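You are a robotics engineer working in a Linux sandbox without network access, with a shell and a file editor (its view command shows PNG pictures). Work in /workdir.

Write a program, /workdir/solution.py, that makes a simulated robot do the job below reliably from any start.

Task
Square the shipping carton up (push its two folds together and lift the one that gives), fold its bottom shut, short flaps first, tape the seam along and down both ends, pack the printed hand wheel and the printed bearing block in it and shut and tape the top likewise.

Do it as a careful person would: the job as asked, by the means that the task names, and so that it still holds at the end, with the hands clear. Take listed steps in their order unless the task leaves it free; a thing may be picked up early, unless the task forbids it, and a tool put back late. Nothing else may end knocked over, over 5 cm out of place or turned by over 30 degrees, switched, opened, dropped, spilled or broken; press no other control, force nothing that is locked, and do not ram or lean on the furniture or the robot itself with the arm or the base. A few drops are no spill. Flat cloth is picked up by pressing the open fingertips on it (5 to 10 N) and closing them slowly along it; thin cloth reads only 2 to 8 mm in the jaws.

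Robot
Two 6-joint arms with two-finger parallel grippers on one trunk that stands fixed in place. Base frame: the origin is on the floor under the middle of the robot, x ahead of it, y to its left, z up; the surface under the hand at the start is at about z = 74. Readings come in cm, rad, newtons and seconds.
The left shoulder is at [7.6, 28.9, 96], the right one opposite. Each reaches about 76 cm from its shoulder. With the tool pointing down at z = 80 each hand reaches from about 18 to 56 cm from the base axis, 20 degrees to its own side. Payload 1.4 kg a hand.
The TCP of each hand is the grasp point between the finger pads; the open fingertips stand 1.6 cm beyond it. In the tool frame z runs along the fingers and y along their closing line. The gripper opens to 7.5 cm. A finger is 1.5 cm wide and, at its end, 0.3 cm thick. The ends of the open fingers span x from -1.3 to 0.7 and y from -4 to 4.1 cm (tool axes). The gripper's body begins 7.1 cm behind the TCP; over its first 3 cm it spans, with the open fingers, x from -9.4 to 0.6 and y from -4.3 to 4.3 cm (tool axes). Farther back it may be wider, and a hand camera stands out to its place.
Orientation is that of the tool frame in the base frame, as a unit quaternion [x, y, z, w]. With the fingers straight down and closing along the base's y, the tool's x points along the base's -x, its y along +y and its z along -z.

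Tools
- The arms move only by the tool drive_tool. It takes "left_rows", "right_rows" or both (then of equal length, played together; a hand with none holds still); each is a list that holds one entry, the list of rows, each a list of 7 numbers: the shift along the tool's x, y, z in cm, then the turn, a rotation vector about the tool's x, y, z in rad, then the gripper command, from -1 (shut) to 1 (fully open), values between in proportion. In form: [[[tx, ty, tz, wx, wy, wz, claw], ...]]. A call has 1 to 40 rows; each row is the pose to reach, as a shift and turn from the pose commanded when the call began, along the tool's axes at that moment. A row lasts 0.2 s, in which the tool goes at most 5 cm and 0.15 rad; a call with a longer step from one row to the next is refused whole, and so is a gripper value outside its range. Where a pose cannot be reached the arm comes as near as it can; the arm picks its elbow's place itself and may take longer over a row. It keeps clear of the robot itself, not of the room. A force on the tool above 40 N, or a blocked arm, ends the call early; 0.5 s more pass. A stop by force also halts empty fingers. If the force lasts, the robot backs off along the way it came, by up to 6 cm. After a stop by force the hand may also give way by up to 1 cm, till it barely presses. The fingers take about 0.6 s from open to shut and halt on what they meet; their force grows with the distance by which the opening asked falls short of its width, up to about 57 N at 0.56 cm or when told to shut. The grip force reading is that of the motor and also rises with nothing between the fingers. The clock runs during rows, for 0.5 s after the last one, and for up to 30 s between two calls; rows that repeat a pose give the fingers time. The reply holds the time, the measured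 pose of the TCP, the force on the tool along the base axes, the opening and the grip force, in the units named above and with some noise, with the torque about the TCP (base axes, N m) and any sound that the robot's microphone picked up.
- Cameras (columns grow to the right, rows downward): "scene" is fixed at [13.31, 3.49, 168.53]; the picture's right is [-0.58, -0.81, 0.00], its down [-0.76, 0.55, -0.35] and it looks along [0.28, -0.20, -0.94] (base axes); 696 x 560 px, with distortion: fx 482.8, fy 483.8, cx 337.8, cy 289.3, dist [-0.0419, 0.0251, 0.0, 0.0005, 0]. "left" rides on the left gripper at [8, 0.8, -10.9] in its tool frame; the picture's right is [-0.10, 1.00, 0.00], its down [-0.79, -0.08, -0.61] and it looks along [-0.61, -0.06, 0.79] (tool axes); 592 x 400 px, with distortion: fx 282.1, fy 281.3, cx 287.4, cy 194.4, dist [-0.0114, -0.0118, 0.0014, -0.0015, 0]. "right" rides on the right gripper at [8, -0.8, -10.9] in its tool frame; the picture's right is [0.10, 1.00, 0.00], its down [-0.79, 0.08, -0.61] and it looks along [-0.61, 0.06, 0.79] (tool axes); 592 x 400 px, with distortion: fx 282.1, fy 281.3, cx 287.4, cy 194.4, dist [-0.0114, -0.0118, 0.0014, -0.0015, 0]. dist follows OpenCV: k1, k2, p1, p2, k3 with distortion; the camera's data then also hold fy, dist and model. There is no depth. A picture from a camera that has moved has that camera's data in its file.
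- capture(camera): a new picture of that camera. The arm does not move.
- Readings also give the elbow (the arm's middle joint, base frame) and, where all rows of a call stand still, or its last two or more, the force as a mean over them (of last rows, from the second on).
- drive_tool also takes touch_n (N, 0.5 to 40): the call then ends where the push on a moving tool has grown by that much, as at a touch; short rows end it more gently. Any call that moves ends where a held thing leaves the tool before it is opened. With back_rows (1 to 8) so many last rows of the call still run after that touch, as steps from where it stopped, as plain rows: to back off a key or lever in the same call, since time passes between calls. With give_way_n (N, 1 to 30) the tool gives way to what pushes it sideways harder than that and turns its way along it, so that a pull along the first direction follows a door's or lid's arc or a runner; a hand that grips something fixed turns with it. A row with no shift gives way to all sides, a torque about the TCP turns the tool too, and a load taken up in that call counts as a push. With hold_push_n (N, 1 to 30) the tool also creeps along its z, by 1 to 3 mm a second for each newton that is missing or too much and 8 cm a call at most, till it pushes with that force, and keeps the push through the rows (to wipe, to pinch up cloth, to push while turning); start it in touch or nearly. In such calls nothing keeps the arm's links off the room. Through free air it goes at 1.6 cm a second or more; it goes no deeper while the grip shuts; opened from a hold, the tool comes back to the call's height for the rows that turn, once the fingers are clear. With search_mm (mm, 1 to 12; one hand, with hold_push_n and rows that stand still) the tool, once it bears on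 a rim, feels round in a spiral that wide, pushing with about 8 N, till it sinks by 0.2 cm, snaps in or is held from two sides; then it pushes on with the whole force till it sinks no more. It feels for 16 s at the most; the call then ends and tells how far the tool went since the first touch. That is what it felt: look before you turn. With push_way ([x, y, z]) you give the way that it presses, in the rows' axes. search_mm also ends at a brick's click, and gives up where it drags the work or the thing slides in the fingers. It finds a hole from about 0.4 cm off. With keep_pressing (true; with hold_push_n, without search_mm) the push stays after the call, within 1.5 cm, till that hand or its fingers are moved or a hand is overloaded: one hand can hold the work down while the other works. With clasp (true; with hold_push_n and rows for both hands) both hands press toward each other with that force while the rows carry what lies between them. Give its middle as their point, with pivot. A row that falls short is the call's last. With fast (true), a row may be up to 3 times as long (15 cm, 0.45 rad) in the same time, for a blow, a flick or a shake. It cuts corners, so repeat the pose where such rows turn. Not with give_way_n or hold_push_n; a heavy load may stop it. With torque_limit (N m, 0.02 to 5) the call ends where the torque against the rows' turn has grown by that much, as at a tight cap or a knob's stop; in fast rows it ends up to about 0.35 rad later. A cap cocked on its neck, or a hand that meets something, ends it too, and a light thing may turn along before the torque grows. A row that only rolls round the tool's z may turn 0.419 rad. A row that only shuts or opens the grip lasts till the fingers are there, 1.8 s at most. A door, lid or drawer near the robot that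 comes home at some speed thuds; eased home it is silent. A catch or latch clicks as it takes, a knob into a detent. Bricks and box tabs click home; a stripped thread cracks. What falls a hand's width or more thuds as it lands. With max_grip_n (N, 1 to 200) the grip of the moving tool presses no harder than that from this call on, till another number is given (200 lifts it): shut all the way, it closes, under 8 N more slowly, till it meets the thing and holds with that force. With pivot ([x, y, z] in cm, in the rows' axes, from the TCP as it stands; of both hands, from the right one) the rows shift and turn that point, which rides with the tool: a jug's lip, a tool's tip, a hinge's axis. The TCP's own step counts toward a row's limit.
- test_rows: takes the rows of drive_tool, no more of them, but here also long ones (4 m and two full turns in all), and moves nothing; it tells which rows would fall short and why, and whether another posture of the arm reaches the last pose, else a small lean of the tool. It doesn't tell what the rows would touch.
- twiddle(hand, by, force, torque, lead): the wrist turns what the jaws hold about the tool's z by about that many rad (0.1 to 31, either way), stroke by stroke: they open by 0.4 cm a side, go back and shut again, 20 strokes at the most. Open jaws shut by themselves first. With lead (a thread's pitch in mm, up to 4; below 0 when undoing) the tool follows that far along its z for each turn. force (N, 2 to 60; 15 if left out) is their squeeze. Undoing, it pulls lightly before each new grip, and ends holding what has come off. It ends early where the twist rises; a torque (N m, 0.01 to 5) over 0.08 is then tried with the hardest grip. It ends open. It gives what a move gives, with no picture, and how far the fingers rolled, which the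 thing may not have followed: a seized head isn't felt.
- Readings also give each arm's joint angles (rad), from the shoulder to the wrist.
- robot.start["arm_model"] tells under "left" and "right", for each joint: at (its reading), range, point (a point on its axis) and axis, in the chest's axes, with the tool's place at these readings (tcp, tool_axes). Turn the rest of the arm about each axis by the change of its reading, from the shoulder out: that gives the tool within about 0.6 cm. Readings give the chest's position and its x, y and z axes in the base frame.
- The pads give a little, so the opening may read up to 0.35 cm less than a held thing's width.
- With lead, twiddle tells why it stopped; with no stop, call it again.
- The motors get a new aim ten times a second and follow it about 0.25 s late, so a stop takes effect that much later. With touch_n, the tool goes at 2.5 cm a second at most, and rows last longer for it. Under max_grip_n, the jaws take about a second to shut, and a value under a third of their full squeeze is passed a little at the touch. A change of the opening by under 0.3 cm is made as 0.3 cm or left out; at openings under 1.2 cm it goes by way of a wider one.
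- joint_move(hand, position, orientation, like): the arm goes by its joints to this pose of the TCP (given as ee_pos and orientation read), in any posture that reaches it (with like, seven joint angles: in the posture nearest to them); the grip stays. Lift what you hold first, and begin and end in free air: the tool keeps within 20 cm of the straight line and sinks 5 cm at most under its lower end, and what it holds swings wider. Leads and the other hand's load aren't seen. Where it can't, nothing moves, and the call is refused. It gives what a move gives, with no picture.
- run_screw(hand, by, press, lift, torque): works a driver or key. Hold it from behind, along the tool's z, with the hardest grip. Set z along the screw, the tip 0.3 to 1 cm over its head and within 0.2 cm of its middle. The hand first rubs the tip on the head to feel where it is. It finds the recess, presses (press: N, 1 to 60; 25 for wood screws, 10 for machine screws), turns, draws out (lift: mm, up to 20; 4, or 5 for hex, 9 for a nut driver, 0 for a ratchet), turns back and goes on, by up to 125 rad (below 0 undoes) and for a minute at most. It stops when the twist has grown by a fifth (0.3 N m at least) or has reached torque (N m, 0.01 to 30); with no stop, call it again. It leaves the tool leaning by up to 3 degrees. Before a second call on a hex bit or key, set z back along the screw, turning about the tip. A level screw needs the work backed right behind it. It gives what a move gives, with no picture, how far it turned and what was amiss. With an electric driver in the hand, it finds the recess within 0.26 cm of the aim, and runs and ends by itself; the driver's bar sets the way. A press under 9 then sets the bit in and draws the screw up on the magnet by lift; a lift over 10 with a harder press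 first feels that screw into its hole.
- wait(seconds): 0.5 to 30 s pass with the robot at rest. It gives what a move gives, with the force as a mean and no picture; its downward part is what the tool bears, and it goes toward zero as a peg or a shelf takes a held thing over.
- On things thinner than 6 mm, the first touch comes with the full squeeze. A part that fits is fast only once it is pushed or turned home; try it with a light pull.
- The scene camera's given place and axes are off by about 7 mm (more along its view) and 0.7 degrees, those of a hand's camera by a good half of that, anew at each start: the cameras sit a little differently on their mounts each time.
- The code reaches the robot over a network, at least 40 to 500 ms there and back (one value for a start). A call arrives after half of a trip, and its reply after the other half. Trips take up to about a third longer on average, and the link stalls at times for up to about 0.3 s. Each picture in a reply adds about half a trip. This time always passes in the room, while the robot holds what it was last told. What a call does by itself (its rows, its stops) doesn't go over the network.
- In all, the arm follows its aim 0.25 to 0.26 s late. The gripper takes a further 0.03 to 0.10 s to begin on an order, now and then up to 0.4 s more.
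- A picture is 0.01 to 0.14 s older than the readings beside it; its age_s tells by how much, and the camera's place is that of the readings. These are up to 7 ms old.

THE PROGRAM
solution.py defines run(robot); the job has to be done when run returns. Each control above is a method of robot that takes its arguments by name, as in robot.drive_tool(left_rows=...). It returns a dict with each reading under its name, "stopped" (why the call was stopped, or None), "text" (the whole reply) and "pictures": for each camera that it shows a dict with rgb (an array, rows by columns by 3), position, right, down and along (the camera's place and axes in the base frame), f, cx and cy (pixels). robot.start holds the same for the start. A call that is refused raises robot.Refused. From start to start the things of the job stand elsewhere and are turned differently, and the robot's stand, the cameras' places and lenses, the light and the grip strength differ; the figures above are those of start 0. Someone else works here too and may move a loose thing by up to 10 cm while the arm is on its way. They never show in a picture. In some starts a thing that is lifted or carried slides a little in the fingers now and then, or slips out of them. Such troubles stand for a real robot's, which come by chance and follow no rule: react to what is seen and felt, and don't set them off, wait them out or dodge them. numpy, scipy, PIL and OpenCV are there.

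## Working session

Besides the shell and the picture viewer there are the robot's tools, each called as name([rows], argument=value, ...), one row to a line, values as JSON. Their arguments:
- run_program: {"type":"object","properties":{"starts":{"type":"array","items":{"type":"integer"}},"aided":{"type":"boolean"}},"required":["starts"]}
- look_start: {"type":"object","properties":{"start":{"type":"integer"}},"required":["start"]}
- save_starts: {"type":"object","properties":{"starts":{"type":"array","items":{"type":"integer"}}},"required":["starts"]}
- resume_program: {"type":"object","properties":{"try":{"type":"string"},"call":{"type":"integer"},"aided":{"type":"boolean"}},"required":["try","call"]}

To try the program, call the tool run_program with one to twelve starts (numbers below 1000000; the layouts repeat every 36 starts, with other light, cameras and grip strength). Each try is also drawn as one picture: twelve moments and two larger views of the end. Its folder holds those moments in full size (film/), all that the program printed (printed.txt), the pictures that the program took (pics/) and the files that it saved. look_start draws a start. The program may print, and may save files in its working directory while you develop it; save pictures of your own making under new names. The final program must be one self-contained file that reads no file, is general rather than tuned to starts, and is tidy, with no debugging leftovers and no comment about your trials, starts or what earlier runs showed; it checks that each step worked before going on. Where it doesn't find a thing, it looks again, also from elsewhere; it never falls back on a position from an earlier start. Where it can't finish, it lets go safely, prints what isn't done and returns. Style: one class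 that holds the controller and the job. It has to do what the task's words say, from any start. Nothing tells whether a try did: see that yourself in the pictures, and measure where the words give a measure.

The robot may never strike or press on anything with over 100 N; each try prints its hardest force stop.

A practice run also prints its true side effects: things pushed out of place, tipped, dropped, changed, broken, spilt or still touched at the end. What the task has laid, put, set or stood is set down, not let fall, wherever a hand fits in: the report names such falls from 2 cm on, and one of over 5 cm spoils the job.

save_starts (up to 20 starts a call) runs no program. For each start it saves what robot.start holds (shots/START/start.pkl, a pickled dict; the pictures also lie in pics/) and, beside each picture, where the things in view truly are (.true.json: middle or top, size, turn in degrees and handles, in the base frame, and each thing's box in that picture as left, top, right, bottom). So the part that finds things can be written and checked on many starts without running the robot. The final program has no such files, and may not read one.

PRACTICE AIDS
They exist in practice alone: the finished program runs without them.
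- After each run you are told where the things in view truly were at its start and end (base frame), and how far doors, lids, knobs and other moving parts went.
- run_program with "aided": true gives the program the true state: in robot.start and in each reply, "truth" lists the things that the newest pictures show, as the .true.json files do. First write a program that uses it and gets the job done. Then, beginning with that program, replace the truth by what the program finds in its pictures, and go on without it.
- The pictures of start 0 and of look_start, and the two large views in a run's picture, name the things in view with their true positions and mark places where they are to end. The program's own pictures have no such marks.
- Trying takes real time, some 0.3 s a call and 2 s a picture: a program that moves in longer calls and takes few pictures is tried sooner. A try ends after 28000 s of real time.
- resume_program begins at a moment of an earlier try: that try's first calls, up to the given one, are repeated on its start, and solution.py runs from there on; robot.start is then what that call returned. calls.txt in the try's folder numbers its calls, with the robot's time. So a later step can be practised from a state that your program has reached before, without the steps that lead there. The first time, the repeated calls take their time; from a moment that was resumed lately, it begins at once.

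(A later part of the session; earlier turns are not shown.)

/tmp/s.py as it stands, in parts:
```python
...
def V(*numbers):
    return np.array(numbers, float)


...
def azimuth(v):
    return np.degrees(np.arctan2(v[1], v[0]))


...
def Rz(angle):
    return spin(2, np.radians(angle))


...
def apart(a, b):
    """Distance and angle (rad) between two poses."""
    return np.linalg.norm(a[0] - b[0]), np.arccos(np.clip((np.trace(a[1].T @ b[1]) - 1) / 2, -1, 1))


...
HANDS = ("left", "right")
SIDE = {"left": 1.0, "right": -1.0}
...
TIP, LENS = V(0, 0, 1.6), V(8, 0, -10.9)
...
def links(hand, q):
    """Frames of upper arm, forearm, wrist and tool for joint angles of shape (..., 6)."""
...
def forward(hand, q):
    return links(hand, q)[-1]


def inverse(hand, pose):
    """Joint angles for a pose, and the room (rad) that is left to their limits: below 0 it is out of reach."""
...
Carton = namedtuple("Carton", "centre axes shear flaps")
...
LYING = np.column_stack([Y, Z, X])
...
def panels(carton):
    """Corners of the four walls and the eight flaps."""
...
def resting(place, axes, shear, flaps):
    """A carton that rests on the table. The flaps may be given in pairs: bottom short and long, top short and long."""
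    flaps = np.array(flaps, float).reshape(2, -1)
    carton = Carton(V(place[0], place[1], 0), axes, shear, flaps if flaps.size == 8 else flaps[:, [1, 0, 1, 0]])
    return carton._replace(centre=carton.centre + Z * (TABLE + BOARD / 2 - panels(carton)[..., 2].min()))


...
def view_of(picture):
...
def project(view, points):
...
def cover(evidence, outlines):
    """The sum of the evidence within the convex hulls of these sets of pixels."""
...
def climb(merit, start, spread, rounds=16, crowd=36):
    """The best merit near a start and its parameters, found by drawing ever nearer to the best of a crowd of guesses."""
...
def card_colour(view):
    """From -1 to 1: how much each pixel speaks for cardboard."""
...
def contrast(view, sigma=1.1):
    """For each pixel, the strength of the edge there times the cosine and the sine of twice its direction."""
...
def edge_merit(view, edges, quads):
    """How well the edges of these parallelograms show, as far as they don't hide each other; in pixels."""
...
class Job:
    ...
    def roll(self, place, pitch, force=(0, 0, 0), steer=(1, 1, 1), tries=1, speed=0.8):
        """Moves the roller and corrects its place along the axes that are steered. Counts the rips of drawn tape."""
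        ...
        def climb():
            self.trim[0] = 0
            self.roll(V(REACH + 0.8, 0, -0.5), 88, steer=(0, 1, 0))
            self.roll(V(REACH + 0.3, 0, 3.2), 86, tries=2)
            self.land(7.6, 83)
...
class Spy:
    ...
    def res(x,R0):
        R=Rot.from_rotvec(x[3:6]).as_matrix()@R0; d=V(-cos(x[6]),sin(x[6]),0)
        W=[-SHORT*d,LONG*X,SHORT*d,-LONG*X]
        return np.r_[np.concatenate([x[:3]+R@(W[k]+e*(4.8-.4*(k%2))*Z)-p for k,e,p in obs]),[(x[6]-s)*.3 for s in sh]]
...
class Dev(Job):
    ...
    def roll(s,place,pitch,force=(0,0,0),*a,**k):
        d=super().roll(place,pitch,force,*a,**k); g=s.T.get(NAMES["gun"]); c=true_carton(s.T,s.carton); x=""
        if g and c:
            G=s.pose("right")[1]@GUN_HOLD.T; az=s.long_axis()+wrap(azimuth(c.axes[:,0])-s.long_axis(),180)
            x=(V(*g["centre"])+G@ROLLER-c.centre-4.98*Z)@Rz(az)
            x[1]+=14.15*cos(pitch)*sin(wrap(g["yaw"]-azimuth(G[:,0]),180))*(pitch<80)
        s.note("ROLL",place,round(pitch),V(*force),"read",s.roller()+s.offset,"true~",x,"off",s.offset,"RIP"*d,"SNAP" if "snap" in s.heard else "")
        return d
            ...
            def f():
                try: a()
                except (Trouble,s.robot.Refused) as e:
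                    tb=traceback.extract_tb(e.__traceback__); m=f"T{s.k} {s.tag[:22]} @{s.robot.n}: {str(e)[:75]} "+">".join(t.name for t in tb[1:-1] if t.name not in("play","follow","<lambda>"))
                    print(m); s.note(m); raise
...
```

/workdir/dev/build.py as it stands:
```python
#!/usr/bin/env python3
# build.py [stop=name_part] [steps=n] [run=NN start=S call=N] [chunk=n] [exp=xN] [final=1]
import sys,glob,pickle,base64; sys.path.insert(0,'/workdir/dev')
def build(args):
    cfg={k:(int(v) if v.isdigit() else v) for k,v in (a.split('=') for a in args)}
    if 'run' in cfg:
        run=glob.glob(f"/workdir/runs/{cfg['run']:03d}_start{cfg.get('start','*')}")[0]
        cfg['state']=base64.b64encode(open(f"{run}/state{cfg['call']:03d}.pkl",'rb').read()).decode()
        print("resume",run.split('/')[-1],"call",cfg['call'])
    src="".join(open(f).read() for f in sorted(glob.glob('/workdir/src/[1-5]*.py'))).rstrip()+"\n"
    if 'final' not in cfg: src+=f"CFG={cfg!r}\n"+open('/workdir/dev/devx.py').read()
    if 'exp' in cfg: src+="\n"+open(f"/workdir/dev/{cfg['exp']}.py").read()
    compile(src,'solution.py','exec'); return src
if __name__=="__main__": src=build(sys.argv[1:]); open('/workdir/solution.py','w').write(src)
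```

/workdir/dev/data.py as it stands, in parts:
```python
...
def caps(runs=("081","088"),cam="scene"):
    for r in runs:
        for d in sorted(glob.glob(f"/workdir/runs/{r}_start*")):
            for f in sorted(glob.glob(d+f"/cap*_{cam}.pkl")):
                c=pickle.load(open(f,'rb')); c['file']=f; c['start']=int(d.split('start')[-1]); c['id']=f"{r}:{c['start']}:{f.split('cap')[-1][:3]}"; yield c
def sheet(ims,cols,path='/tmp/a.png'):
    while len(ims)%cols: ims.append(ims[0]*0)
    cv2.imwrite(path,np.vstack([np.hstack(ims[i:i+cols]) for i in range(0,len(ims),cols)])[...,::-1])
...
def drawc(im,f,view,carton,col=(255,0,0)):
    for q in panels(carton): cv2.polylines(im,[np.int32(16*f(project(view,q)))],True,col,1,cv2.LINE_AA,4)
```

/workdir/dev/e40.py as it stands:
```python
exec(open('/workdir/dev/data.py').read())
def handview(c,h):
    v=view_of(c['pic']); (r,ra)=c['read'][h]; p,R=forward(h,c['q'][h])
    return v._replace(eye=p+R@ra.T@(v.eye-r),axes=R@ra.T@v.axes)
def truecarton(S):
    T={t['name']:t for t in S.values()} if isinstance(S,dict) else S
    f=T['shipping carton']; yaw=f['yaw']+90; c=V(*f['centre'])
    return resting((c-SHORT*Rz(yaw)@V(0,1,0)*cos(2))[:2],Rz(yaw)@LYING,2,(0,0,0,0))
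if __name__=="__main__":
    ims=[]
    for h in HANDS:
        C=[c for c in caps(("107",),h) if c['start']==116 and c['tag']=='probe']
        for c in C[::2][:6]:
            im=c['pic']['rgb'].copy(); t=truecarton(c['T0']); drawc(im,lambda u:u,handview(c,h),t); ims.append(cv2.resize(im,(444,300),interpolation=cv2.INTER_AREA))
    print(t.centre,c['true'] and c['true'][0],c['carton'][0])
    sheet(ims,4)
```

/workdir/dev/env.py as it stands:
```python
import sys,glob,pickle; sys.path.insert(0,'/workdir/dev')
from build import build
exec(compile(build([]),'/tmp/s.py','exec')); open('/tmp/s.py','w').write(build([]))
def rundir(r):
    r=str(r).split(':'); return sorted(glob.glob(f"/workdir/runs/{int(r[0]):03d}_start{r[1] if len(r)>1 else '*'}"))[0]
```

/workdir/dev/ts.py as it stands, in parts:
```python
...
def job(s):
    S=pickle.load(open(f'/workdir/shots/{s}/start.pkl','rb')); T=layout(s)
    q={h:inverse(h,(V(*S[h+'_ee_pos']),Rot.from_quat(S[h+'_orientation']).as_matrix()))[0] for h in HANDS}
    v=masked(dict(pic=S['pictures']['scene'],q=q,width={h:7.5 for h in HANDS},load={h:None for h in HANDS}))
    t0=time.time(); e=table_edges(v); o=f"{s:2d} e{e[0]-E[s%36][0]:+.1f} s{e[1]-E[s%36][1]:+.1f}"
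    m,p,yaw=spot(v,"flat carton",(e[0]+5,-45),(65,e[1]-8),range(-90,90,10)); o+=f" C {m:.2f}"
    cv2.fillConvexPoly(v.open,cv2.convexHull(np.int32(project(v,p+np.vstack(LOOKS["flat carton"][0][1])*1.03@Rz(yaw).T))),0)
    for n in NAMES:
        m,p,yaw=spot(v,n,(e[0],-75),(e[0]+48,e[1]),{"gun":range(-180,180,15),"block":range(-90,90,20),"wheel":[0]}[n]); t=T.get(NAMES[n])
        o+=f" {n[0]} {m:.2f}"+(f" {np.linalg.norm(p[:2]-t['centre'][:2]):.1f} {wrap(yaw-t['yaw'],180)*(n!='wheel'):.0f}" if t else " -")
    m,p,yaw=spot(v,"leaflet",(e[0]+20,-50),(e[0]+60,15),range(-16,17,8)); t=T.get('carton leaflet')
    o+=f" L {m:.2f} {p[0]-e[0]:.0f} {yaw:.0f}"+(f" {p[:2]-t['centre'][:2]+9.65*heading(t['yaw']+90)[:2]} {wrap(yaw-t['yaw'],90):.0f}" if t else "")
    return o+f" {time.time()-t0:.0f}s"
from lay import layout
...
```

View /tmp/a.png

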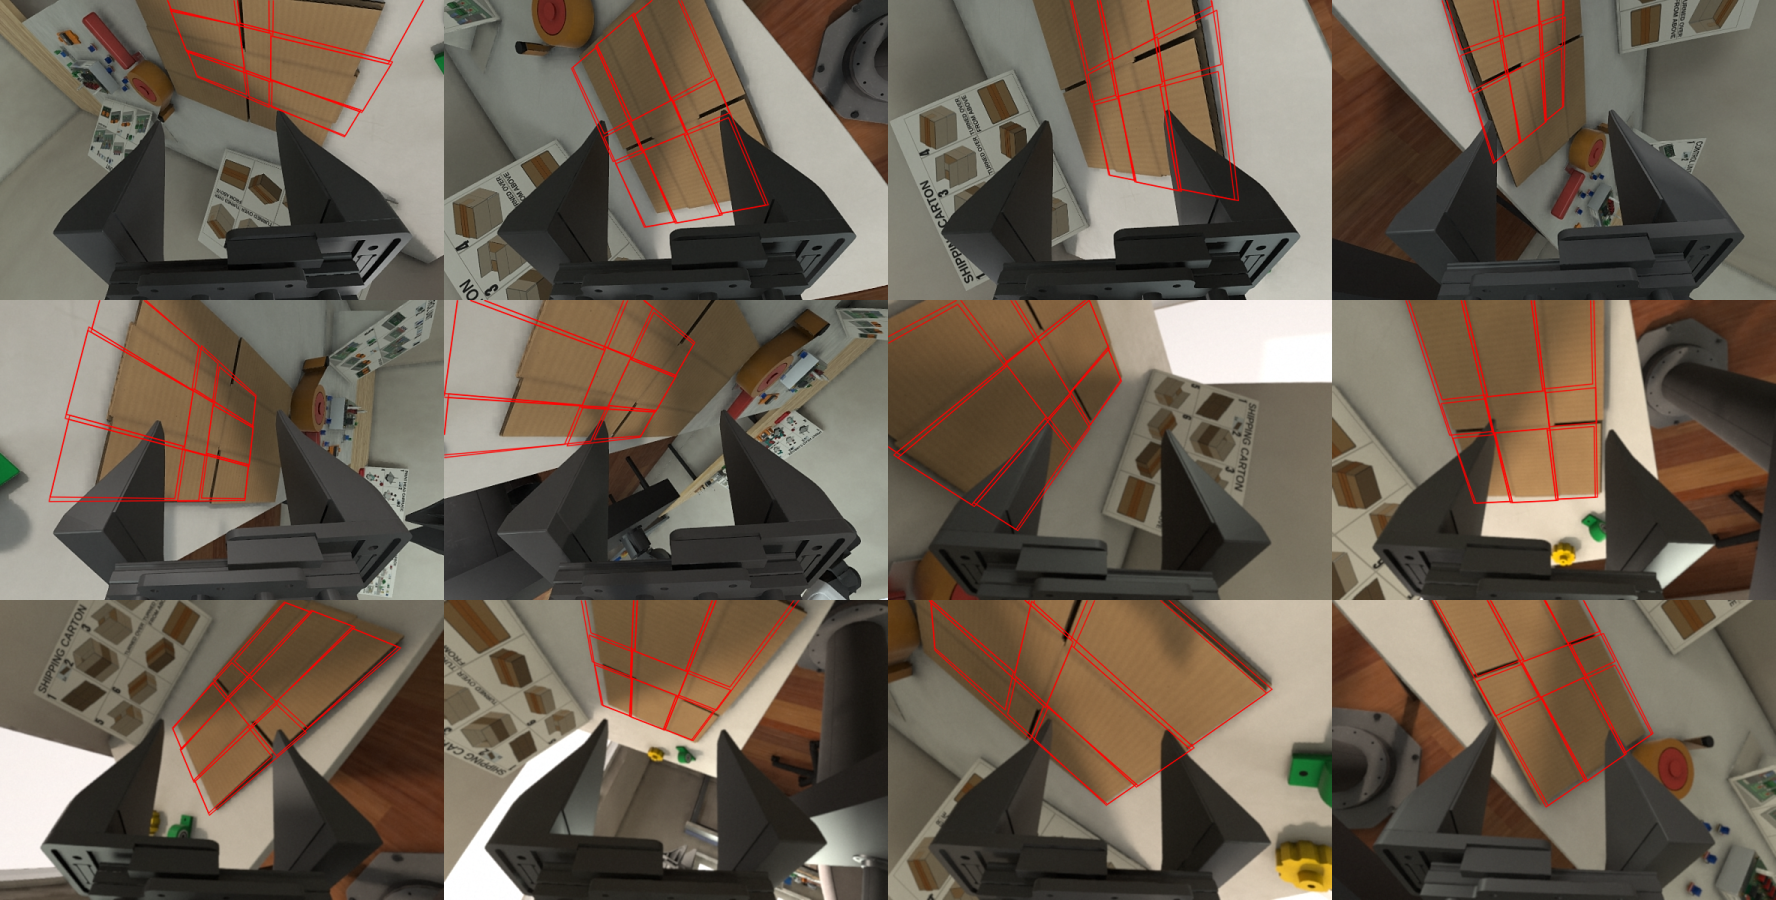

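```bash
cd /workdir; cat > dev/e41.py <<'E'
exec(open('/workdir/dev/e40.py').read().split('if __name__')[0])
np.set_printoptions(precision=1,suppress=True,linewidth=200)
import time
def prep(c,h):
    v=view_of(c['pic']); r,ra=c['read'][h]
    m=np.ones_like(v.open)
    cv2.fillPoly(m,[np.int32([(60,400),(65,305),(195,180),(208,155),(222,160),(222,345),(300,345),(300,300),(372,295),(362,150),(385,145),(480,250),(555,310),(555,400)])],0)
    if h=="right": m=m[:,::-1].copy(); m=np.roll(m,-17,1)
    v=v._replace(open=m)
    return dict(v=v,col=card_colour(v),ed=contrast(v),mount=(ra.T@(v.eye-r),ra.T@v.axes),q=c['q'][h],c=c)
def at(P,h,dq,dm=np.zeros(6)):
    p,R=forward(h,P['q']+np.radians(dq)); e,A=P['mount']
    return P['v']._replace(eye=p+R@(e+dm[:3]),axes=R@Rot.from_rotvec(np.radians(dm[3:])).as_matrix()@A)
def score(P,v,quads,edge=True):
    return cover(P['col'],project(v,quads))/100+(edge and 1.5*edge_merit(v,P['ed'],quads)/10)
if __name__=="__main__":
  out={}
  for st in map(int,sys.argv[1:]):
    for h in HANDS:
        C=[c for c in caps(("107",),h) if c['start']==st and c['tag']=='probe']; Ps=[prep(c,h) for c in C]
        t=Carton(*C[0]['true']) if C[0]['true'] else truecarton(C[0]['T0']); t=resting(t.centre,truecarton(C[0]['T0']).axes,2,(0,0,0,0)); Q=panels(t)
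        t0=time.time()
        s0=sum(score(P,at(P,h,np.zeros(6)),Q) for P in Ps)
        s1,x=climb(lambda x:sum(score(P,at(P,h,x),Q) for P in Ps),np.zeros(6),(1.5,1.5,1.5,3,3,3),14,28)
        s2,y=climb(lambda x:sum(score(P,at(P,h,x[:6],x[6:]),Q) for P in Ps)-2*((x[6:]/0.3)**2).sum(),np.r_[x,np.zeros(6)],(.3,.3,.3,.5,.5,.5,*[0.2]*6),20,36)
        fits=[climb(lambda d:score(P,at(P,h,y[:6],y[6:]+d),Q)-0.3*(d**2).sum(),np.zeros(6),(.3,.3,.3,.7,.7,.7),14,28) for P in Ps]
        print(st,h,len(Ps),f"{s0:.0f} {s1:.0f} {s2:.0f} free {sum(f[0] for f in fits):.0f}",x,y[:6],y[6:],"rms",np.sqrt(np.mean([f[1]**2 for f in fits],0)),f"{time.time()-t0:.0f}s",flush=True)
        pickle.dump((x,y,fits),open(f'/tmp/fit_{st}_{h}.pkl','wb'))
E
export OMP_NUM_THREADS=1; (python3 dev/e41.py 116 113 127 > /tmp/o1 2>&1 &  python3 dev/e41.py 118 126 > /tmp/o2 2>&1; wait); cat /tmp/o1 /tmp/o2
```

```text
116 left 12 3126 5256 5834 free 6691 [-1.6  1.8  1.   2.3 -0.2 -2.7] [-1.9  1.7 -0.4  4.8 -0.7 -2.8] [-0.6 -0.4  1.   0.  -0.5 -0.3] rms [0.7 0.5 0.4 2.2 0.9 1.1] 21s
116 right 14 7315 8555 8834 free 9250 [ 0.2  0.5  0.7 -2.8 -0.4  0.1] [ 0.   0.6  0.6 -2.7 -0.6  0.1] [-0.2 -0.2  0.   0.3  0.  -0.2] rms [0.4 0.3 0.3 0.5 0.7 0.4] 26s
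113 left 14 7115 9164 9822 free 10048 [ 0.4  2.9 -2.1  0.7  1.1 -7.5] [-0.   2.  -1.7  1.4  0.3 -8.1] [-0.1  0.2  0.7 -0.1  0.2 -0.4] rms [0.3 0.2 0.2 0.3 0.4 0.3] 28s
113 right 14 6796 7957 8629 free 9704 [-0.1  1.1 -0.5  2.9  0.  -1.7] [ 0.3  0.7 -1.4  4.1  0.8 -0.7] [-0.2  0.4  1.   0.1  0.7  0.4] rms [0.5 0.5 0.6 0.7 0.8 0.6] 25s
127 left 13 4154 6824 7289 free 7757 [-0.7  1.   1.2  1.4  0.2 -0.6] [-1.3  1.6 -0.3  2.9 -0.9 -0.9] [ 0.   0.2  0.3 -0.2  0.   0.2] rms [0.6 0.6 0.3 0.8 1.  0.5] 24s
127 right 14 6700 7621 8311 free 8765 [ 1.  -0.3  1.3 -0.6  1.7 -2.8] [ 0.8  0.5 -0.1  0.9  1.5 -3.2] [-0.8  0.3  1.   0.4  0.7  0.7] rms [0.5 0.4 0.5 0.7 0.9 0.6] 27s
Traceback (most recent call last):
  File "/workdir/dev/e41.py", line 21, in <module>
    t=Carton(*C[0]['true']) if C[0]['true'] else truecarton(C[0]['T0']); t=resting(t.centre,truecarton(C[0]['T0']).axes,2,(0,0,0,0)); Q=panels(t)
                                                                                            ~~~~~~~~~~^^^^^^^^^^^^
  File "<string>", line 7, in truecarton
KeyError: 'shipping carton'
```

```bash
cd /workdir; cat > dev/e42.py <<'E'
exec(open('/workdir/dev/e41.py').read().split('if __name__')[0])
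# structure from motion over all probe views, tied to the true carton by its outline
from scipy.sparse import lil_matrix
def tc(C):
    for c in C:
        if c['true']:
            t=Carton(*c['true']); return resting(t.centre,Rz(azimuth(t.axes[:,2]))@LYING,2,(0,0,0,0))
def load(st):
    Ps=[]
    for h in HANDS:
        for c in caps(("107",),h):
            if c['start']==st and c['tag']=='probe': P=prep(c,h); P['h']=h; Ps.append(P)
    return Ps,tc([P['c'] for P in Ps])
if __name__=="__main__":
  for st in map(int,sys.argv[1:]):
    Ps,t=load(st); Q=panels(t); ims=[]; res=[]
    for h in HANDS:
        H=[P for P in Ps if P['h']==h]
        s1,x=climb(lambda x:sum(score(P,at(P,h,x),Q) for P in H),np.zeros(6),(1.5,1.5,1.5,3,3,3),14,28)
        for P in H:
            v0=at(P,h,x); piv=t.centre
            def mv(d):
                R=Rot.from_rotvec(np.radians(d[3:])).as_matrix(); return v0._replace(eye=piv+R@(v0.eye-piv)+d[:3],axes=R@v0.axes)
            s,d=climb(lambda d:score(P,mv(d),Q,False),np.zeros(6),(1,1,1,2,2,2),20,36)
            s,d=climb(lambda d:score(P,mv(d),Q),d,(.3,.3,.3,1,1,1),24,36)
            v=mv(d); res.append((h,P['c']['file'],v.eye,v.axes,s))
            im=P['c']['pic']['rgb'].copy(); drawc(im,lambda u:u,v,t); ims.append(cv2.resize(im,(296,200),interpolation=cv2.INTER_AREA))
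    pickle.dump(res,open(f'/tmp/views_{st}.pkl','wb')); sheet(ims,6,f'/tmp/v{st}.png')
E
export OMP_NUM_THREADS=1; (python3 dev/e42.py 116 113 127 > /tmp/o1 2>&1 &  python3 dev/e42.py 118 126 > /tmp/o2 2>&1; wait); cat /tmp/o1 /tmp/o2
```

```text
Traceback (most recent call last):
  File "/workdir/dev/e42.py", line 1, in <module>
    exec(open('/workdir/dev/e41.py').read().split('if __name__')[0])
    ~~~~^^^^^^^^^^^^^^^^^^^^^^^^^^^^^^^^^^^^^^^^^^^^^^^^^^^^^^^^^^^^
  File "<string>", line 1
    exec(open('/workdir/dev/e40.py').read().split('
                                                  ^
SyntaxError: unterminated string literal (detected at line 1)
Traceback (most recent call last):
  File "/workdir/dev/e42.py", line 1, in <module>
    exec(open('/workdir/dev/e41.py').read().split('if __name__')[0])
    ~~~~^^^^^^^^^^^^^^^^^^^^^^^^^^^^^^^^^^^^^^^^^^^^^^^^^^^^^^^^^^^^
  File "<string>", line 1
    exec(open('/workdir/dev/e40.py').read().split('
                                                  ^
SyntaxError: unterminated string literal (detected at line 1)
```

View /tmp/v116.png

```text
The path /tmp/v116.png does not exist. Please provide a valid path.
```

```bash
cd /workdir; sed -i "1s/.*/exec(open('\/workdir\/dev\/e40.py').read().split('\\\\nif __name__')[0])/" dev/e41.py; sed -i "1s/.*/exec(open('\/workdir\/dev\/e41.py').read().split('\\\\nif __name__')[0])/" dev/e42.py; export OMP_NUM_THREADS=1; (python3 dev/e42.py 116 113 127 > /tmp/o1 2>&1 &  python3 dev/e42.py 118 126 > /tmp/o2 2>&1; wait); cat /tmp/o1 /tmp/o2
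```

```text
(no output)
```

View /tmp/v116.png

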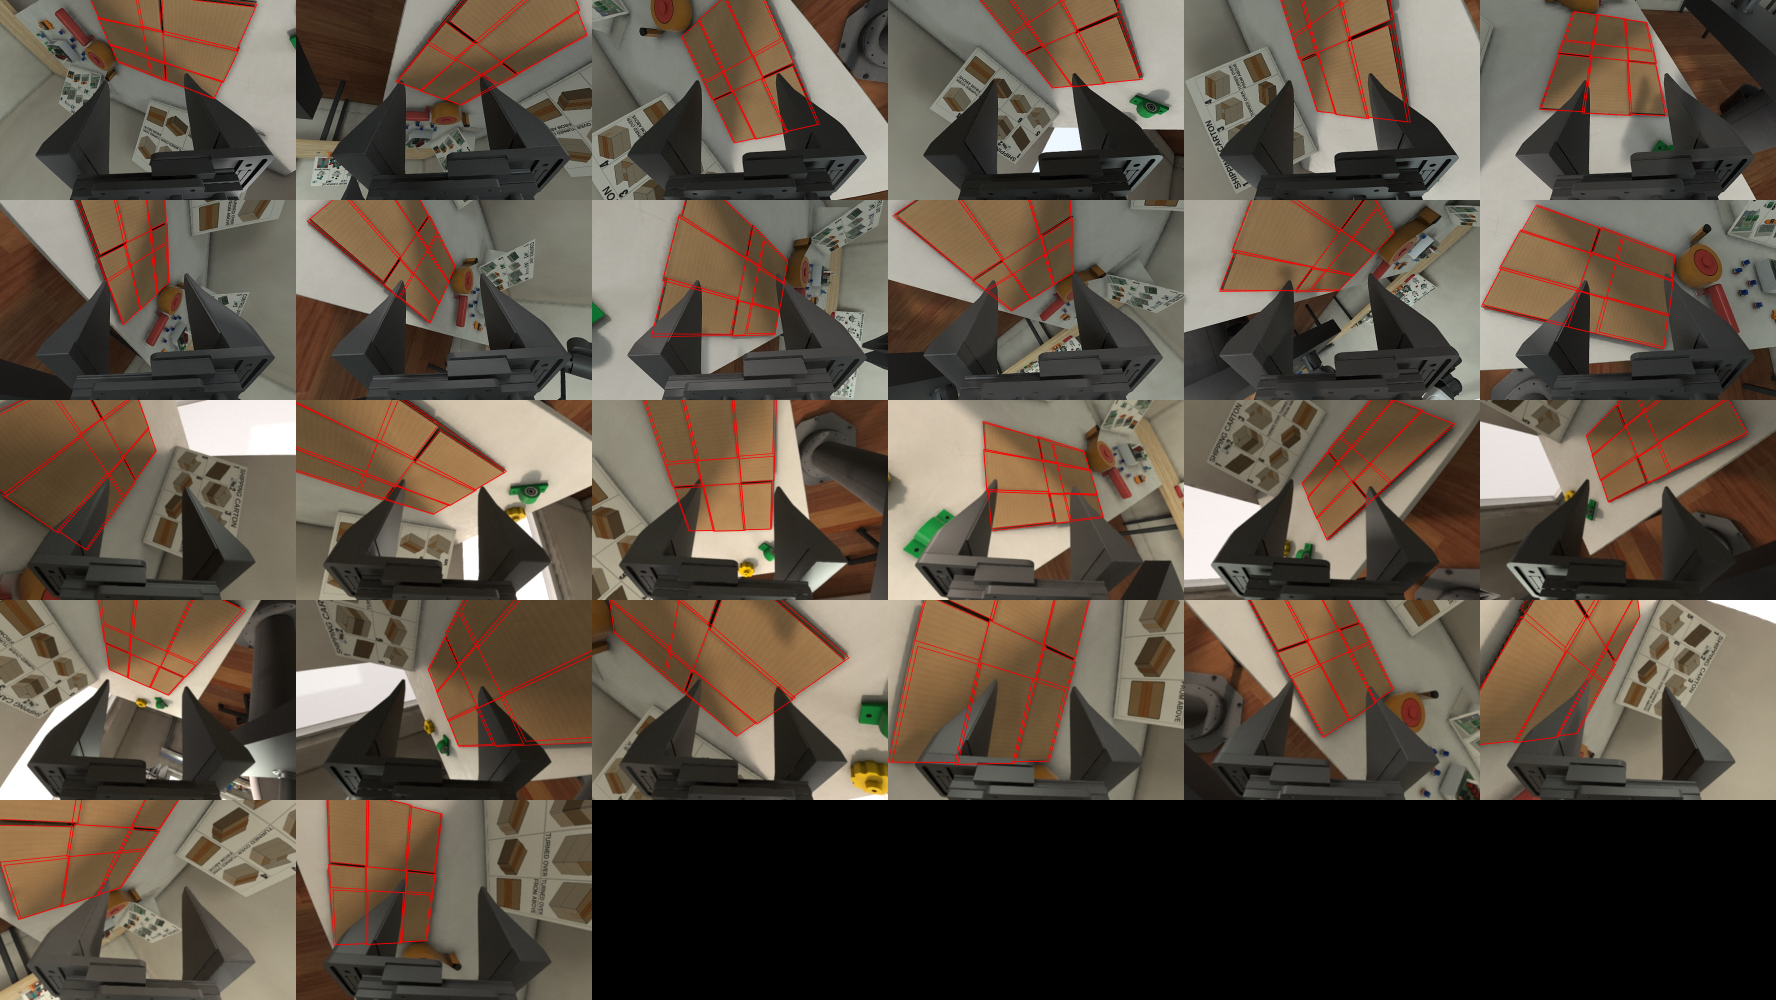

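```bash
cd /workdir; cat > dev/e43.py <<'E'
exec(open('/workdir/dev/env.py').read())
np.set_printoptions(precision=1,suppress=True,linewidth=200)
def data(st,h):
    D=[]
    for hh,f,eye,axes,s in pickle.load(open(f'/tmp/views_{st}.pkl','rb')):
        if hh!=h: continue
        c=pickle.load(open(f,'rb')); pic=c['pic']; r,ra=c['read'][h]
        e,A=ra.T@(V(*pic['position'])-r),ra.T@np.column_stack([pic[k] for k in('right','down','along')])
        R=axes@A.T; R=Rot.from_matrix(R).as_matrix(); p=eye-R@e
        qr=inverse(h,(r,ra))[0]; qa=inverse(h,c['aim'][h])[0]
        D.append(dict(qr=qr,qa=qa,q=c['q'][h],p=p,R=R,r=r,ra=ra,cc=c['carton'][0]))
    return D
if __name__=="__main__":
  for st,h in ((116,'left'),(113,'right'),(118,'right')):
    print(st,h)
    for d in data(st,h):
        p,R=forward(h,d['q']); qt=inverse(h,(d['p'],d['R']))[0]
        print(np.degrees(d['qr']).round(0),"sag",np.degrees(d['qr']-d['qa']),"dp",d['p']-p,"dR",np.degrees(Rot.from_matrix(d['R']@R.T).as_rotvec()),"dq",np.degrees(qt-d['qr']))
E
python3 dev/e43.py | sed 's/  */ /g; s/\[ /[/g; s/\. / /g'
```

```text
116 left
[43 26 91 19 70 40.] sag [0.1 0 0.4 -0.4 0.1 -0 ] dp [1.1 1.3 -1.9] dR [4.9 3.9 -0.6] dq [-2 5 -6.4 8.5 -0.9 -2.9]
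[62 54 39 58 91 2.] sag [0.2 -0.3 0.4 -0.4 -0.1 0.4] dp [1.4 1.9 -1.9] dR [6 3.6 -1.5] dq [-2.5 14.3 -25.2 17.8 -1.9 -3.4]
[49 46 57 45 73 104.] sag [-1 6.4 -7.9 9.5 -4.7 2 ] dp [3 0.2 1.2] dR [2.3 -0.6 -0.8] dq [-2.5 15.2 -31.5 20.8 -0.9 -3.3]
[64 66 14 68 116 104.] sag [-0 1.7 -3.2 2.2 -0.2 0.2] dp [2.1 1.8 -3.3] dR [7.6 2.7 -0 ] dq [-2.6 2.6 0 4.3 -0.4 -3 ]
[51 29 111 -13 92 108.] sag [0 0.1 -0.7 0.7 0.3 -0 ] dp [1.9 1.7 -3.7] dR [6.7 3.2 0.2] dq [-3 4.6 -4.5 7.1 -0.8 -3.3]
[18 70 50 54 17 106.] sag [-0.1 -0.7 1.8 -1.4 0.2 0.3] dp [1.1 0.5 -2.2] dR [1.8 5.2 -0.5] dq [-0.9 14.8 -25.2 20.2 0.1 -4.4]
[79 40 75 30 134 -37.] sag [-0.1 -0.1 0.3 -0 -0.4 0.1] dp [2 1.6 -2.8] dR [6.7 1.4 -2 ] dq [-2.9 1.4 3 -1.3 -2.6 -5.7]
[75 24 109 -10 130 -74.] sag [0.1 0.5 -0.5 0.4 0.3 0.6] dp [1.9 1.1 -2.7] dR [7.5 2.4 -2 ] dq [-3.4 2 -0.5 4.2 -4.4 -3.6]
[50 34 117 -33 92 -107.] sag [-0.2 0.1 0.3 -0.5 -0.1 0.3] dp [1.3 1 -3.8] dR [5.9 4.6 -1.4] dq [-2.7 4.2 -4 7.3 -3.2 -2.4]
[47 44 63 34 79 -68.] sag [-0.2 -0.2 0.2 -0.2 -0.1 -0.2] dp [0.6 1.2 -2.8] dR [5 5.4 -1.4] dq [-1.9 7.2 -10.2 10.8 -2.2 -2.5]
[35 66 27 54 51 -106.] sag [0.1 -2.1 4.7 -3.2 0.2 0.7] dp [-2.3 2.6 -6.3] dR [7 9.1 -0.6] dq [-0.8 1.7 5.6 5.3 -0.1 -1.8]
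[75 65 46 32 137 -106.] sag [-0.1 -0.5 0.7 -1 0.1 -0.3] dp [2.3 -0.3 -1.2] dR [5.5 2.2 -0.8] dq [-2.3 9.7 -18.9 12.7 -2.3 -3.2]
113 right
[0 13 120 29 87 -6.] sag [-0.5 0.1 -0 0.3 -0.1 0 ] dp [-0 0.3 -0.8] dR [-0.9 5.2 0.7] dq [0.8 5 -5 5.3 0.8 -0.1]
[1 46 67 75 95 -1.] sag [0.1 -0.5 0.7 -0.4 -0 -0.2] dp [-0.5 -0.2 -0.1] dR [0.3 3.7 0.1] dq [-0.3 2.8 -3.6 4.3 -0.3 -0.5]
[62 55 86 76 151 -22.] sag [-0 -0.2 0.3 0.1 -0.4 0.1] dp [1.6 -0.3 0.1] dR [-4.8 1.9 0.2] dq [-2.1 3 -3.6 3.2 1.9 -2.9]
[62 7 131 71 149 -104.] sag [-0.1 0.2 -0.1 0.2 0.1 0 ] dp [1.8 -0.2 0.5] dR [-4.6 2.7 0.4] dq [-4.2 1.2 -2.8 -0.2 2 -8.2]
[29 -48 156 33 124 -59.] sag [0 0.2 -0.2 0.2 0.2 0.2] dp [0.6 -1.9 -1.1] dR [-1.4 4.3 1.5] dq [-10.6 1.3 0.8 -2.8 -7.9 -10.4]
[-17 -43 152 27 71 -103.] sag [0.6 -0.2 0.4 -0.3 0.5 0.3] dp [0.4 -0.2 -2 ] dR [1.2 4.4 0.3] dq [-0.1 6.4 -0.4 -1.3 -0.1 -0.5]
[31 9 155 -24 121 -86.] sag [-0.1 0 0 -0.3 -0.1 0 ] dp [0.6 -1.1 -1.7] dR [-1.4 3.1 1.3] dq [-3.7 3.9 -0.5 -2.1 -3.4 -4.2]
[-28 30 75 71 74 -89.] sag [0 -0.3 0.3 -0.3 0 0.1] dp [0.3 0.6 -1.6] dR [2.4 4.7 1 ] dq [0.9 5.7 -5.5 5.1 0 -0 ]
[34 45 70 78 118 -108.] sag [0.1 -0.4 0.9 -0.3 -0.2 0.4] dp [0.2 -0.7 -0.2] dR [-2.9 2.1 0.7] dq [-0.5 2.1 -2.2 3 1.4 -0.9]
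[-7 -41 144 45 63 39.] sag [-0.5 0.3 -0.3 0.5 -0.3 -0.9] dp [0.4 0.4 -0.6] dR [0.1 5.1 0.5] dq [1.9 6.1 -2.5 1 1 1 ]
[45 -27 134 48 120 61.] sag [-0.3 -0.2 0 0 -0.3 -0.4] dp [0.5 -0.7 -1 ] dR [-3.8 3.3 0.3] dq [-2.4 4.3 -1.3 0.6 -0.7 -3.2]
[26 30 82 74 119 107.] sag [0 -0.4 0.8 -0.6 0.2 0.1] dp [0.8 -0.3 -0.9] dR [-2.9 4.9 0 ] dq [-0.7 7.4 -8.9 6.8 0.6 -0.6]
[-30 47 79 67 48 61.] sag [-0 -1 1.4 -0.6 0.2 0.4] dp [0.1 1 -0.5] dR [1.9 1.1 1 ] dq [1 1.6 -0.5 0.9 -1 -0.2]
[-32 -24 158 18 50 109.] sag [-0 0.3 -0.3 0.8 -0.3 -0.4] dp [1.2 0.6 -0.9] dR [1.7 4.6 -0.1] dq [4 5.5 -2.9 -0.3 2.5 4.2]
118 right
[-21 26 110 25 34 57.] sag [-0 -0.2 -0.1 0.6 0.4 -0.3] dp [0.5 0.6 -1.8] dR [-1.1 1.3 2.4] dq [1.5 4 -2.8 1.6 1.2 -2.4]
[-31 54 63 71 34 108.] sag [0 -0.3 0.2 -0.1 0.2 0.1] dp [-0.1 1.2 -0.8] dR [0 0.1 2.8] dq [1.2 1.7 -1.3 2 0.3 -2.8]
[18 27 80 69 94 84.] sag [0 0.1 0.1 -0.1 -0.2 0.5] dp [-0.4 -0.5 -0.5] dR [-4.2 3.9 4.9] dq [0.7 4.3 -5.6 5.9 2.7 -4.2]
[30 6 132 13 116 104.] sag [-0 0.2 -0.3 0.6 -0.2 -0 ] dp [0.3 -0.9 -1.7] dR [-7 4.1 2.3] dq [-0.5 5 -4.2 4.1 2.3 -4.9]
[-18 -32 162 15 59 107.] sag [0.2 0 0 0.3 0.4 -0.4] dp [0.3 0.6 -1.1] dR [-2.5 4.2 2.2] dq [3.9 5 -2.9 1.7 4 -0.8]
[-32 23 155 -47 25 97.] sag [-0.2 -0.1 -0 0.5 0 -0.5] dp [1.5 0.7 -1.3] dR [-1 2.4 0.5] dq [3.2 3 -3 1 3.4 0.6]
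[2 5 111 36 92 1.] sag [-0.1 0 -0 0.2 -0.3 0.1] dp [0.2 -1.1 -0.7] dR [-3.3 4.8 3.3] dq [-0.7 4.5 -4.6 4.8 1 -5 ]
[-29 67 58 79 36 6.] sag [-0.1 -0.7 1 -0.8 0.4 0.2] dp [0.6 0.4 -0.5] dR [0.5 1.2 3.8] dq [1.4 7 -12.3 9.3 1.3 -3.5]
[28 63 46 73 120 17.] sag [-0.1 -0.2 0.7 -0.4 -0.2 -0.1] dp [0.9 -0.9 0.5] dR [-5.5 5.9 3.6] dq [-0.4 16.8 -31.9 20.7 2.3 -4.4]
[43 -10 135 43 125 -83.] sag [0.2 0.3 -0 0.1 0.2 0.4] dp [1.9 -0.8 0.7] dR [-6.3 4.5 3.8] dq [-4 3.5 -4.3 2.7 0.3 -9.8]
[-5 -10 152 -16 63 -99.] sag [-0.3 -0 -0.1 0.4 -0.2 -0.3] dp [0.7 0.5 -2.8] dR [-2.5 1.3 1.3] dq [1.5 7.5 0.3 -5.7 1.7 -2.1]
[-13 43 62 74 54 -104.] sag [0 -0.2 0.2 -0.2 0.3 0.2] dp [1 0.8 -0.8] dR [-1.2 2.8 4.2] dq [1.8 8.1 -12.9 8.9 1.9 -2.9]
[54 65 68 77 158 -94.] sag [-0 0 0 -0 -0.3 0 ] dp [2.2 0.7 -0.3] dR [-8.3 4.5 2.5] dq [-1.6 5.3 -8.8 5.4 3.3 -7.9]
[50 21 144 -39 158 -101.] sag [-0.1 0.1 0.2 -0.4 0.1 -0.3] dp [1.8 0.6 -0 ] dR [-9 4.2 -0.2] dq [-1.7 3.2 -4.5 2.9 0.5 -8.5]
```

```bash
cd /workdir; cat > dev/e44.py <<'E'
exec(open('/workdir/dev/e43.py').read().split('\nif __name__')[0])
def torques(h,q):
    def U(q):
        (p1,R1),(p2,R2),(p3,R3),(p4,R4)=links(h,q)
        return 9.81/100*(1.0*(p1+R1@V(0,0,13))[2]+1.0*(p2+R2@V(12,0,5))[2]+0.6*(p3+R3@V(6,0,2))[2]+0.8*(p4+R4@V(-3,0,-10))[2])
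    return V(*[-(U(q+1e-5*e)-U(q))/1e-5 for e in np.eye(6)])
SETS={'off':(6,4),'base':(3,3),'brot':(2,2),'grav':(5,(1,1,3,5,5)),'mount':(6,(.4,.4,.4,.4,.4,.4)),'gain':(6,3),'back':(5,2),'tool':(3,3),'trot':(3,4),'flex':(1,0.3),'zb':(1,2)}
def model(h,d,P):
    q=d['qr']+P.get('flex',[0])[0]*(d['qr']-d['qa'])+0.25*(d['qr']-d['qa']); dq=np.zeros(6)
    if 'off' in P: dq+=P['off']
    if 'grav' in P: dq[1:]+=P['grav']*d['tau'][1:]
    if 'back' in P: dq[1:]+=P['back']*np.tanh(d['tau'][1:]/0.05)
    if 'gain' in P: dq+=P['gain']*(q-V(.3,.3,1.6,.8,1.57,0))
    p,R=forward(h,q+np.radians(dq))
    if 'brot' in P:
        B=Rot.from_rotvec(np.radians([*P['brot'],0])).as_matrix(); s=V(6,30*SIDE[h],96); p,R=s+B@(p-s),B@R
    if 'base' in P: p=p+P['base']
    if 'zb' in P: p=p+P['zb'][0]*Z
    if 'tool' in P: p=p+R@P['tool']
    if 'trot' in P: R=R@Rot.from_rotvec(np.radians(P['trot'])).as_matrix()
    if 'mount' in P:
        M=Rot.from_rotvec(np.radians(P['mount'][3:])).as_matrix(); p=p+R@(P['mount'][:3]+LENS-M@LENS); R=R@M
    return p,R
def resid(h,d,P):
    p,R=model(h,d,P); loc=d['R'].T@(d['cc']-d['p'])
    return np.r_[(p+R@loc-d['cc'])/0.15,np.degrees(Rot.from_matrix(R@d['R'].T).as_rotvec())/0.6]
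def fit(h,D,names):
    sig=np.concatenate([np.ones(SETS[n][0])*SETS[n][1] for n in names]); cut=np.cumsum([SETS[n][0] for n in names])[:-1]
    un=lambda x:dict(zip(names,np.split(x*sig,cut)))
    f=least_squares(lambda x:np.r_[np.concatenate([resid(h,d,un(x)) for d in D]),x],np.zeros(len(sig)),loss='soft_l1',f_scale=1.5)
    P=un(f.x); J=f.jac; ev=f.cost+0.5*np.linalg.slogdet(J.T@J)[1]
    return P,ev
ALL={}
for st in (113,116,118,126,127):
    for h in HANDS:
        D=[d for d in data(st,h) if np.abs(np.degrees(d['qr']-d['qa'])).max()<2.5]
        for d in D: d['tau']=torques(h,d['qr'])
        ALL[st,h]=D
def err(h,d,P):
    p,R=model(h,d,{k:v for k,v in P.items()}); return np.r_[np.linalg.norm(p-d['p']),np.degrees(apart((p,R),(d['p'],d['R']))[1])]
if __name__=="__main__":
    for names in [a.split('+') for a in sys.argv[1:]]:
        F={k:fit(k[1],D,names) for k,D in ALL.items()}
        E=np.array([err(k[1],d,F[k][0]) for k,D in ALL.items() for d in D])
        print('+'.join(names),"evidence %.0f"%sum(f[1] for f in F.values()),"median",np.median(E,0).round(2).tolist(),"90%",np.percentile(E,90,axis=0).round(2).tolist(),flush=True)
        if len(sys.argv)==2:
            for k,f in F.items(): print(k,*[f"{n}{v}" for n,v in f[0].items()])
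E
export OMP_NUM_THREADS=1; (python3 dev/e44.py off+mount off+mount+base off+mount+tool off+mount+grav off+mount+gain > /tmp/o1 2>&1 &  python3 dev/e44.py off+mount+brot off+mount+back off+mount+base+grav off+mount+base+gain off+mount+base+brot  > /tmp/o2 2>&1; wait); cat /tmp/o1 /tmp/o2
```

```text
off+mount evidence 1125 median [0.67, 1.32] 90% [1.41, 2.19]
off+mount+base evidence 822 median [0.43, 0.86] 90% [1.07, 2.01]
off+mount+tool evidence 1161 median [0.66, 1.35] 90% [1.43, 2.19]
off+mount+grav evidence 1009 median [0.59, 1.22] 90% [1.18, 2.56]
off+mount+gain evidence 1031 median [0.56, 1.19] 90% [1.08, 2.44]
off+mount+brot evidence 1117 median [0.58, 1.14] 90% [1.37, 2.17]
off+mount+back evidence 1091 median [0.67, 1.33] 90% [1.24, 2.29]
off+mount+base+grav evidence 893 median [0.4, 0.85] 90% [0.99, 2.09]
off+mount+base+gain evidence 932 median [0.39, 0.81] 90% [1.01, 2.05]
off+mount+base+brot evidence 828 median [0.4, 0.72] 90% [0.96, 1.83]
```

```bash
cd /workdir; export OMP_NUM_THREADS=1; (python3 dev/e44.py off+mount+base > /tmp/o1 2>&1 &  python3 dev/e44.py off+mount+base+brot  > /tmp/o2 2>&1; wait); cat /tmp/o1 /tmp/o2 | sed 's/  */ /g; s/\[ /[/g; s/\. / /g'
```

```text
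off+mount+base evidence 822 median [0.43, 0.86] 90% [1.07, 2.01]
(113, 'left') off[0.2 2 -0.6 0.3 0.2 -7.3] mount[-0.2 0.2 0.7 -0.3 0.2 0 ] base[0.2 0.1 0.3]
(113, 'right') off[0.4 1.2 -1 4.5 0.5 -0.2] mount[0.3 0.2 0.1 0 -0.1 -0 ] base[1.6 -0 -0.5]
(116, 'left') off[0.5 0.5 0.6 5.8 -0.1 -0.7] mount[-0.3 -0 0.4 0.3 -0.7 0 ] base[2.8 0.4 -0.5]
(116, 'right') off[0.1 1 -0.5 -2.5 -0.5 0.2] mount[-0.1 -0.3 0.4 -0.1 -0.3 0.1] base[-0.8 -0.2 0.2]
(118, 'left') off[0.1 1 0.8 -0.5 0.2 -1.8] mount[0.3 -0.3 -0.5 -0.5 -0.3 0.1] base[0.5 0 0.6]
(118, 'right') off[0.4 0.9 0.1 3.9 1.9 -4.3] mount[-0 -0.3 0 -0.1 0 0 ] base[2.1 0.3 0.3]
(126, 'left') off[0.5 0.6 0.2 2.2 -0.5 1.4] mount[-0 -0.3 -0.2 0.1 -0.4 0 ] base[1.5 0.7 -0 ]
(126, 'right') off[-0.1 0.8 -0.2 5.4 0.4 2.1] mount[-0.7 0.2 0.5 0.3 -0.2 -0 ] base[2.5 -0.1 -0.5]
(127, 'left') off[0 0.7 0.3 3.9 -0.5 -0.7] mount[0.3 0.4 -0.4 -0.2 -0.2 -0.1] base[1.9 0.1 -0.4]
(127, 'right') off[0.6 0.4 -1.1 2.9 1.7 -2.7] mount[-0.5 -0 0.4 0 0.1 -0 ] base[0.8 0.3 -0.8]
off+mount+base+brot evidence 828 median [0.4, 0.72] 90% [0.96, 1.83]
(113, 'left') off[0.3 2.7 -0.8 0.3 0.1 -7 ] mount[-0.2 0.2 0.6 -0.3 0.3 0 ] base[0.2 0.1 0.2] brot[-0.3 -0.8]
(113, 'right') off[0.2 1.4 -1 4.5 0.6 -0.5] mount[0.3 0.2 0 0.1 -0.1 -0.1] base[1.6 -0 -0.5] brot[0.4 -0.1]
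(116, 'left') off[0.6 -0.1 0.9 5.7 -0.1 -0.5] mount[-0.3 -0 0.4 0.3 -0.7 0 ] base[2.9 0.4 -0.4] brot[0.5 0 ]
(116, 'right') off[-0.2 1.4 -0.6 -2.5 -0.4 -0.3] mount[-0 -0.3 0.4 0 -0.4 0.1] base[-0.9 -0.2 0.1] brot[0.8 -0.2]
(118, 'left') off[0.2 1.2 0.6 -0.4 0.1 -1.4] mount[0.3 -0.3 -0.5 -0.4 -0.3 0.1] base[0.6 0.1 0.5] brot[0.2 -0.4]
(118, 'right') off[0.3 1.8 -0.2 4.2 1.9 -4.3] mount[0 -0.3 -0.1 -0 -0.1 0 ] base[2 0.4 -0.1] brot[0.1 -0.9]
(126, 'left') off[0.1 0.2 0.4 1.9 -0.3 0.7] mount[0 -0.3 -0.1 -0 -0.5 0.1] base[1.4 0.5 0.2] brot[-0.2 1.1]
(126, 'right') off[-0.4 1.1 -0.4 5.4 0.5 1.7] mount[-0.7 0.2 0.4 0.4 -0.3 -0 ] base[2.4 -0 -0.6] brot[0.7 -0.1]
(127, 'left') off[-0.9 -1.1 0.6 3.8 -0 -2.3] mount[0.2 0.3 -0.2 -0.3 -0.3 -0 ] base[1.4 -0.4 -0 ] brot[0.2 2.5]
(127, 'right') off[0.7 1 -1.2 2.9 1.6 -2.5] mount[-0.4 -0 0.3 0 0.1 -0 ] base[0.7 0.2 -1 ] brot[-0.2 -0.7]
```

```bash
cd /workdir; cat > dev/e45.py <<'E'
exec(open('/workdir/dev/e44.py').read().split('\nif __name__')[0])
m0=model
REF={}
def model(h,d,P):
    p,R=m0(h,d,P); q=REF[h]; return p-(forward(h,q+np.radians(P['off']))[0]-forward(h,q)[0]),R
SETS['off']=(6,(.6,1,1,4,1.2,4)); SETS['base']=(3,0.4)
def run(tag,ref,names):
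    F={}
    for k,D in ALL.items():
        REF[k[1]]=ref(*k); F[k]=fit(k[1],D,names)
        F[k]+=([err(k[1],d,F[k][0]) for d in D],)
    E=np.vstack([f[2] for f in F.values()])
    print(tag,"evidence %.0f"%sum(f[1] for f in F.values()),"median",np.median(E,0).round(2).tolist(),"90%",np.percentile(E,90,axis=0).round(2).tolist(),flush=True); return F
def startq(st,h):
    S=pickle.load(open(f'/workdir/shots/{st}/start.pkl','rb')); return np.delete(S[h+'_joint angles'],2)
if __name__=="__main__":
  if sys.argv[1]=='a':
    print([(startq(116,h),inverse(h,(V(*S[h+'_ee_pos']),Rot.from_quat(S[h+'_orientation']).as_matrix()))[0].round(3).tolist(),S[h+'_joint angles']) for S in [pickle.load(open('/workdir/shots/116/start.pkl','rb'))] for h in HANDS])
    run('start',startq,['off','mount','base'])
    for q1 in (0,0.2,0.4): run(f'q1={q1}',lambda st,h:V(q1,0.3,1.5,1.34,1.57,q1),['off','mount','base'])
  else:
    for q in ((0,0.3,1.5,1.1,1.57,0),(0,0.5,2.0,0.64,1.57,0),(0,0.8,1.2,1.14,1.57,0)): F=run(f'{q}',lambda st,h:V(*q),['off','mount','base'])
    for k,f in F.items(): print(k,*[f"{n}{v}" for n,v in f[0].items()])
E
export OMP_NUM_THREADS=1; (python3 dev/e45.py a > /tmp/o1 2>&1 &  python3 dev/e45.py b  > /tmp/o2 2>&1; wait); cat /tmp/o1 /tmp/o2 | sed 's/  */ /g; s/\[ /[/g; s/\. / /g'
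```

```text
[(array([-0.4, 0.1, 1.8, 1.2, 1.6, -0.4]), [-0.421, 0.111, 1.83, 1.205, 1.58, -0.421], [-0.422, 0.11, 0.0, 1.833, 1.204, 1.58, -0.422]), (array([0.3, 0.2, 1.5, 1.4, 1.6, 0.3]), [0.285, 0.237, 1.543, 1.363, 1.568, 0.283], [0.284, 0.237, 0.0, 1.543, 1.363, 1.567, 0.283])]
start evidence 728 median [0.42, 0.83] 90% [1.05, 2.0]
q1=0 evidence 722 median [0.43, 0.85] 90% [1.05, 2.0]
q1=0.2 evidence 725 median [0.42, 0.83] 90% [1.05, 2.02]
q1=0.4 evidence 732 median [0.42, 0.84] 90% [1.04, 2.04]
(0, 0.3, 1.5, 1.1, 1.57, 0) evidence 728 median [0.43, 0.85] 90% [1.05, 2.01]
(0, 0.5, 2.0, 0.64, 1.57, 0) evidence 720 median [0.43, 0.85] 90% [1.05, 1.99]
(0, 0.8, 1.2, 1.14, 1.57, 0) evidence 722 median [0.43, 0.87] 90% [1.05, 1.98]
(113, 'left') off[0.2 1.5 -0.2 0.3 0.3 -7.2] mount[-0.2 0.2 0.7 -0.3 0.2 0 ] base[0 0.5 -0.7]
(113, 'right') off[0.3 1.1 -0.9 4.5 0.5 -0.3] mount[0.3 0.2 0.1 0 -0.1 -0 ] base[-0 0.1 -0.5]
(116, 'left') off[0.5 0.5 0.5 5.9 -0.1 -0.7] mount[-0.3 -0 0.4 0.3 -0.8 0 ] base[-0.1 0.1 -0.4]
(116, 'right') off[0.1 0.9 -0.4 -2.5 -0.5 0.2] mount[-0.1 -0.3 0.4 -0.1 -0.3 0.1] base[0.3 0 -0.5]
(118, 'left') off[0 0.9 0.7 -0.4 0.2 -1.8] mount[0.3 -0.3 -0.5 -0.5 -0.3 0.1] base[0.1 0.2 -0.4]
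(118, 'right') off[0.3 0.9 0.1 3.9 1.8 -4.3] mount[-0 -0.3 0 -0.1 0 0 ] base[0.2 -0.3 0 ]
(126, 'left') off[0.3 0.5 0.2 2.3 -0.6 1.3] mount[-0 -0.3 -0.2 0.1 -0.4 0 ] base[0.3 0.1 -0.3]
(126, 'right') off[-0.1 0.7 -0.2 5.5 0.4 2.2] mount[-0.8 0.2 0.5 0.3 -0.2 -0 ] base[0.2 -0.1 -0.4]
(127, 'left') off[0.1 0.6 0.3 4.1 -0.4 -0.6] mount[0.2 0.3 -0.3 -0.2 -0.3 -0.1] base[-0 -0 -0.5]
(127, 'right') off[0.5 0.3 -1 2.8 1.7 -2.7] mount[-0.5 -0 0.4 0 0.1 -0 ] base[0 0 -0.4]
```

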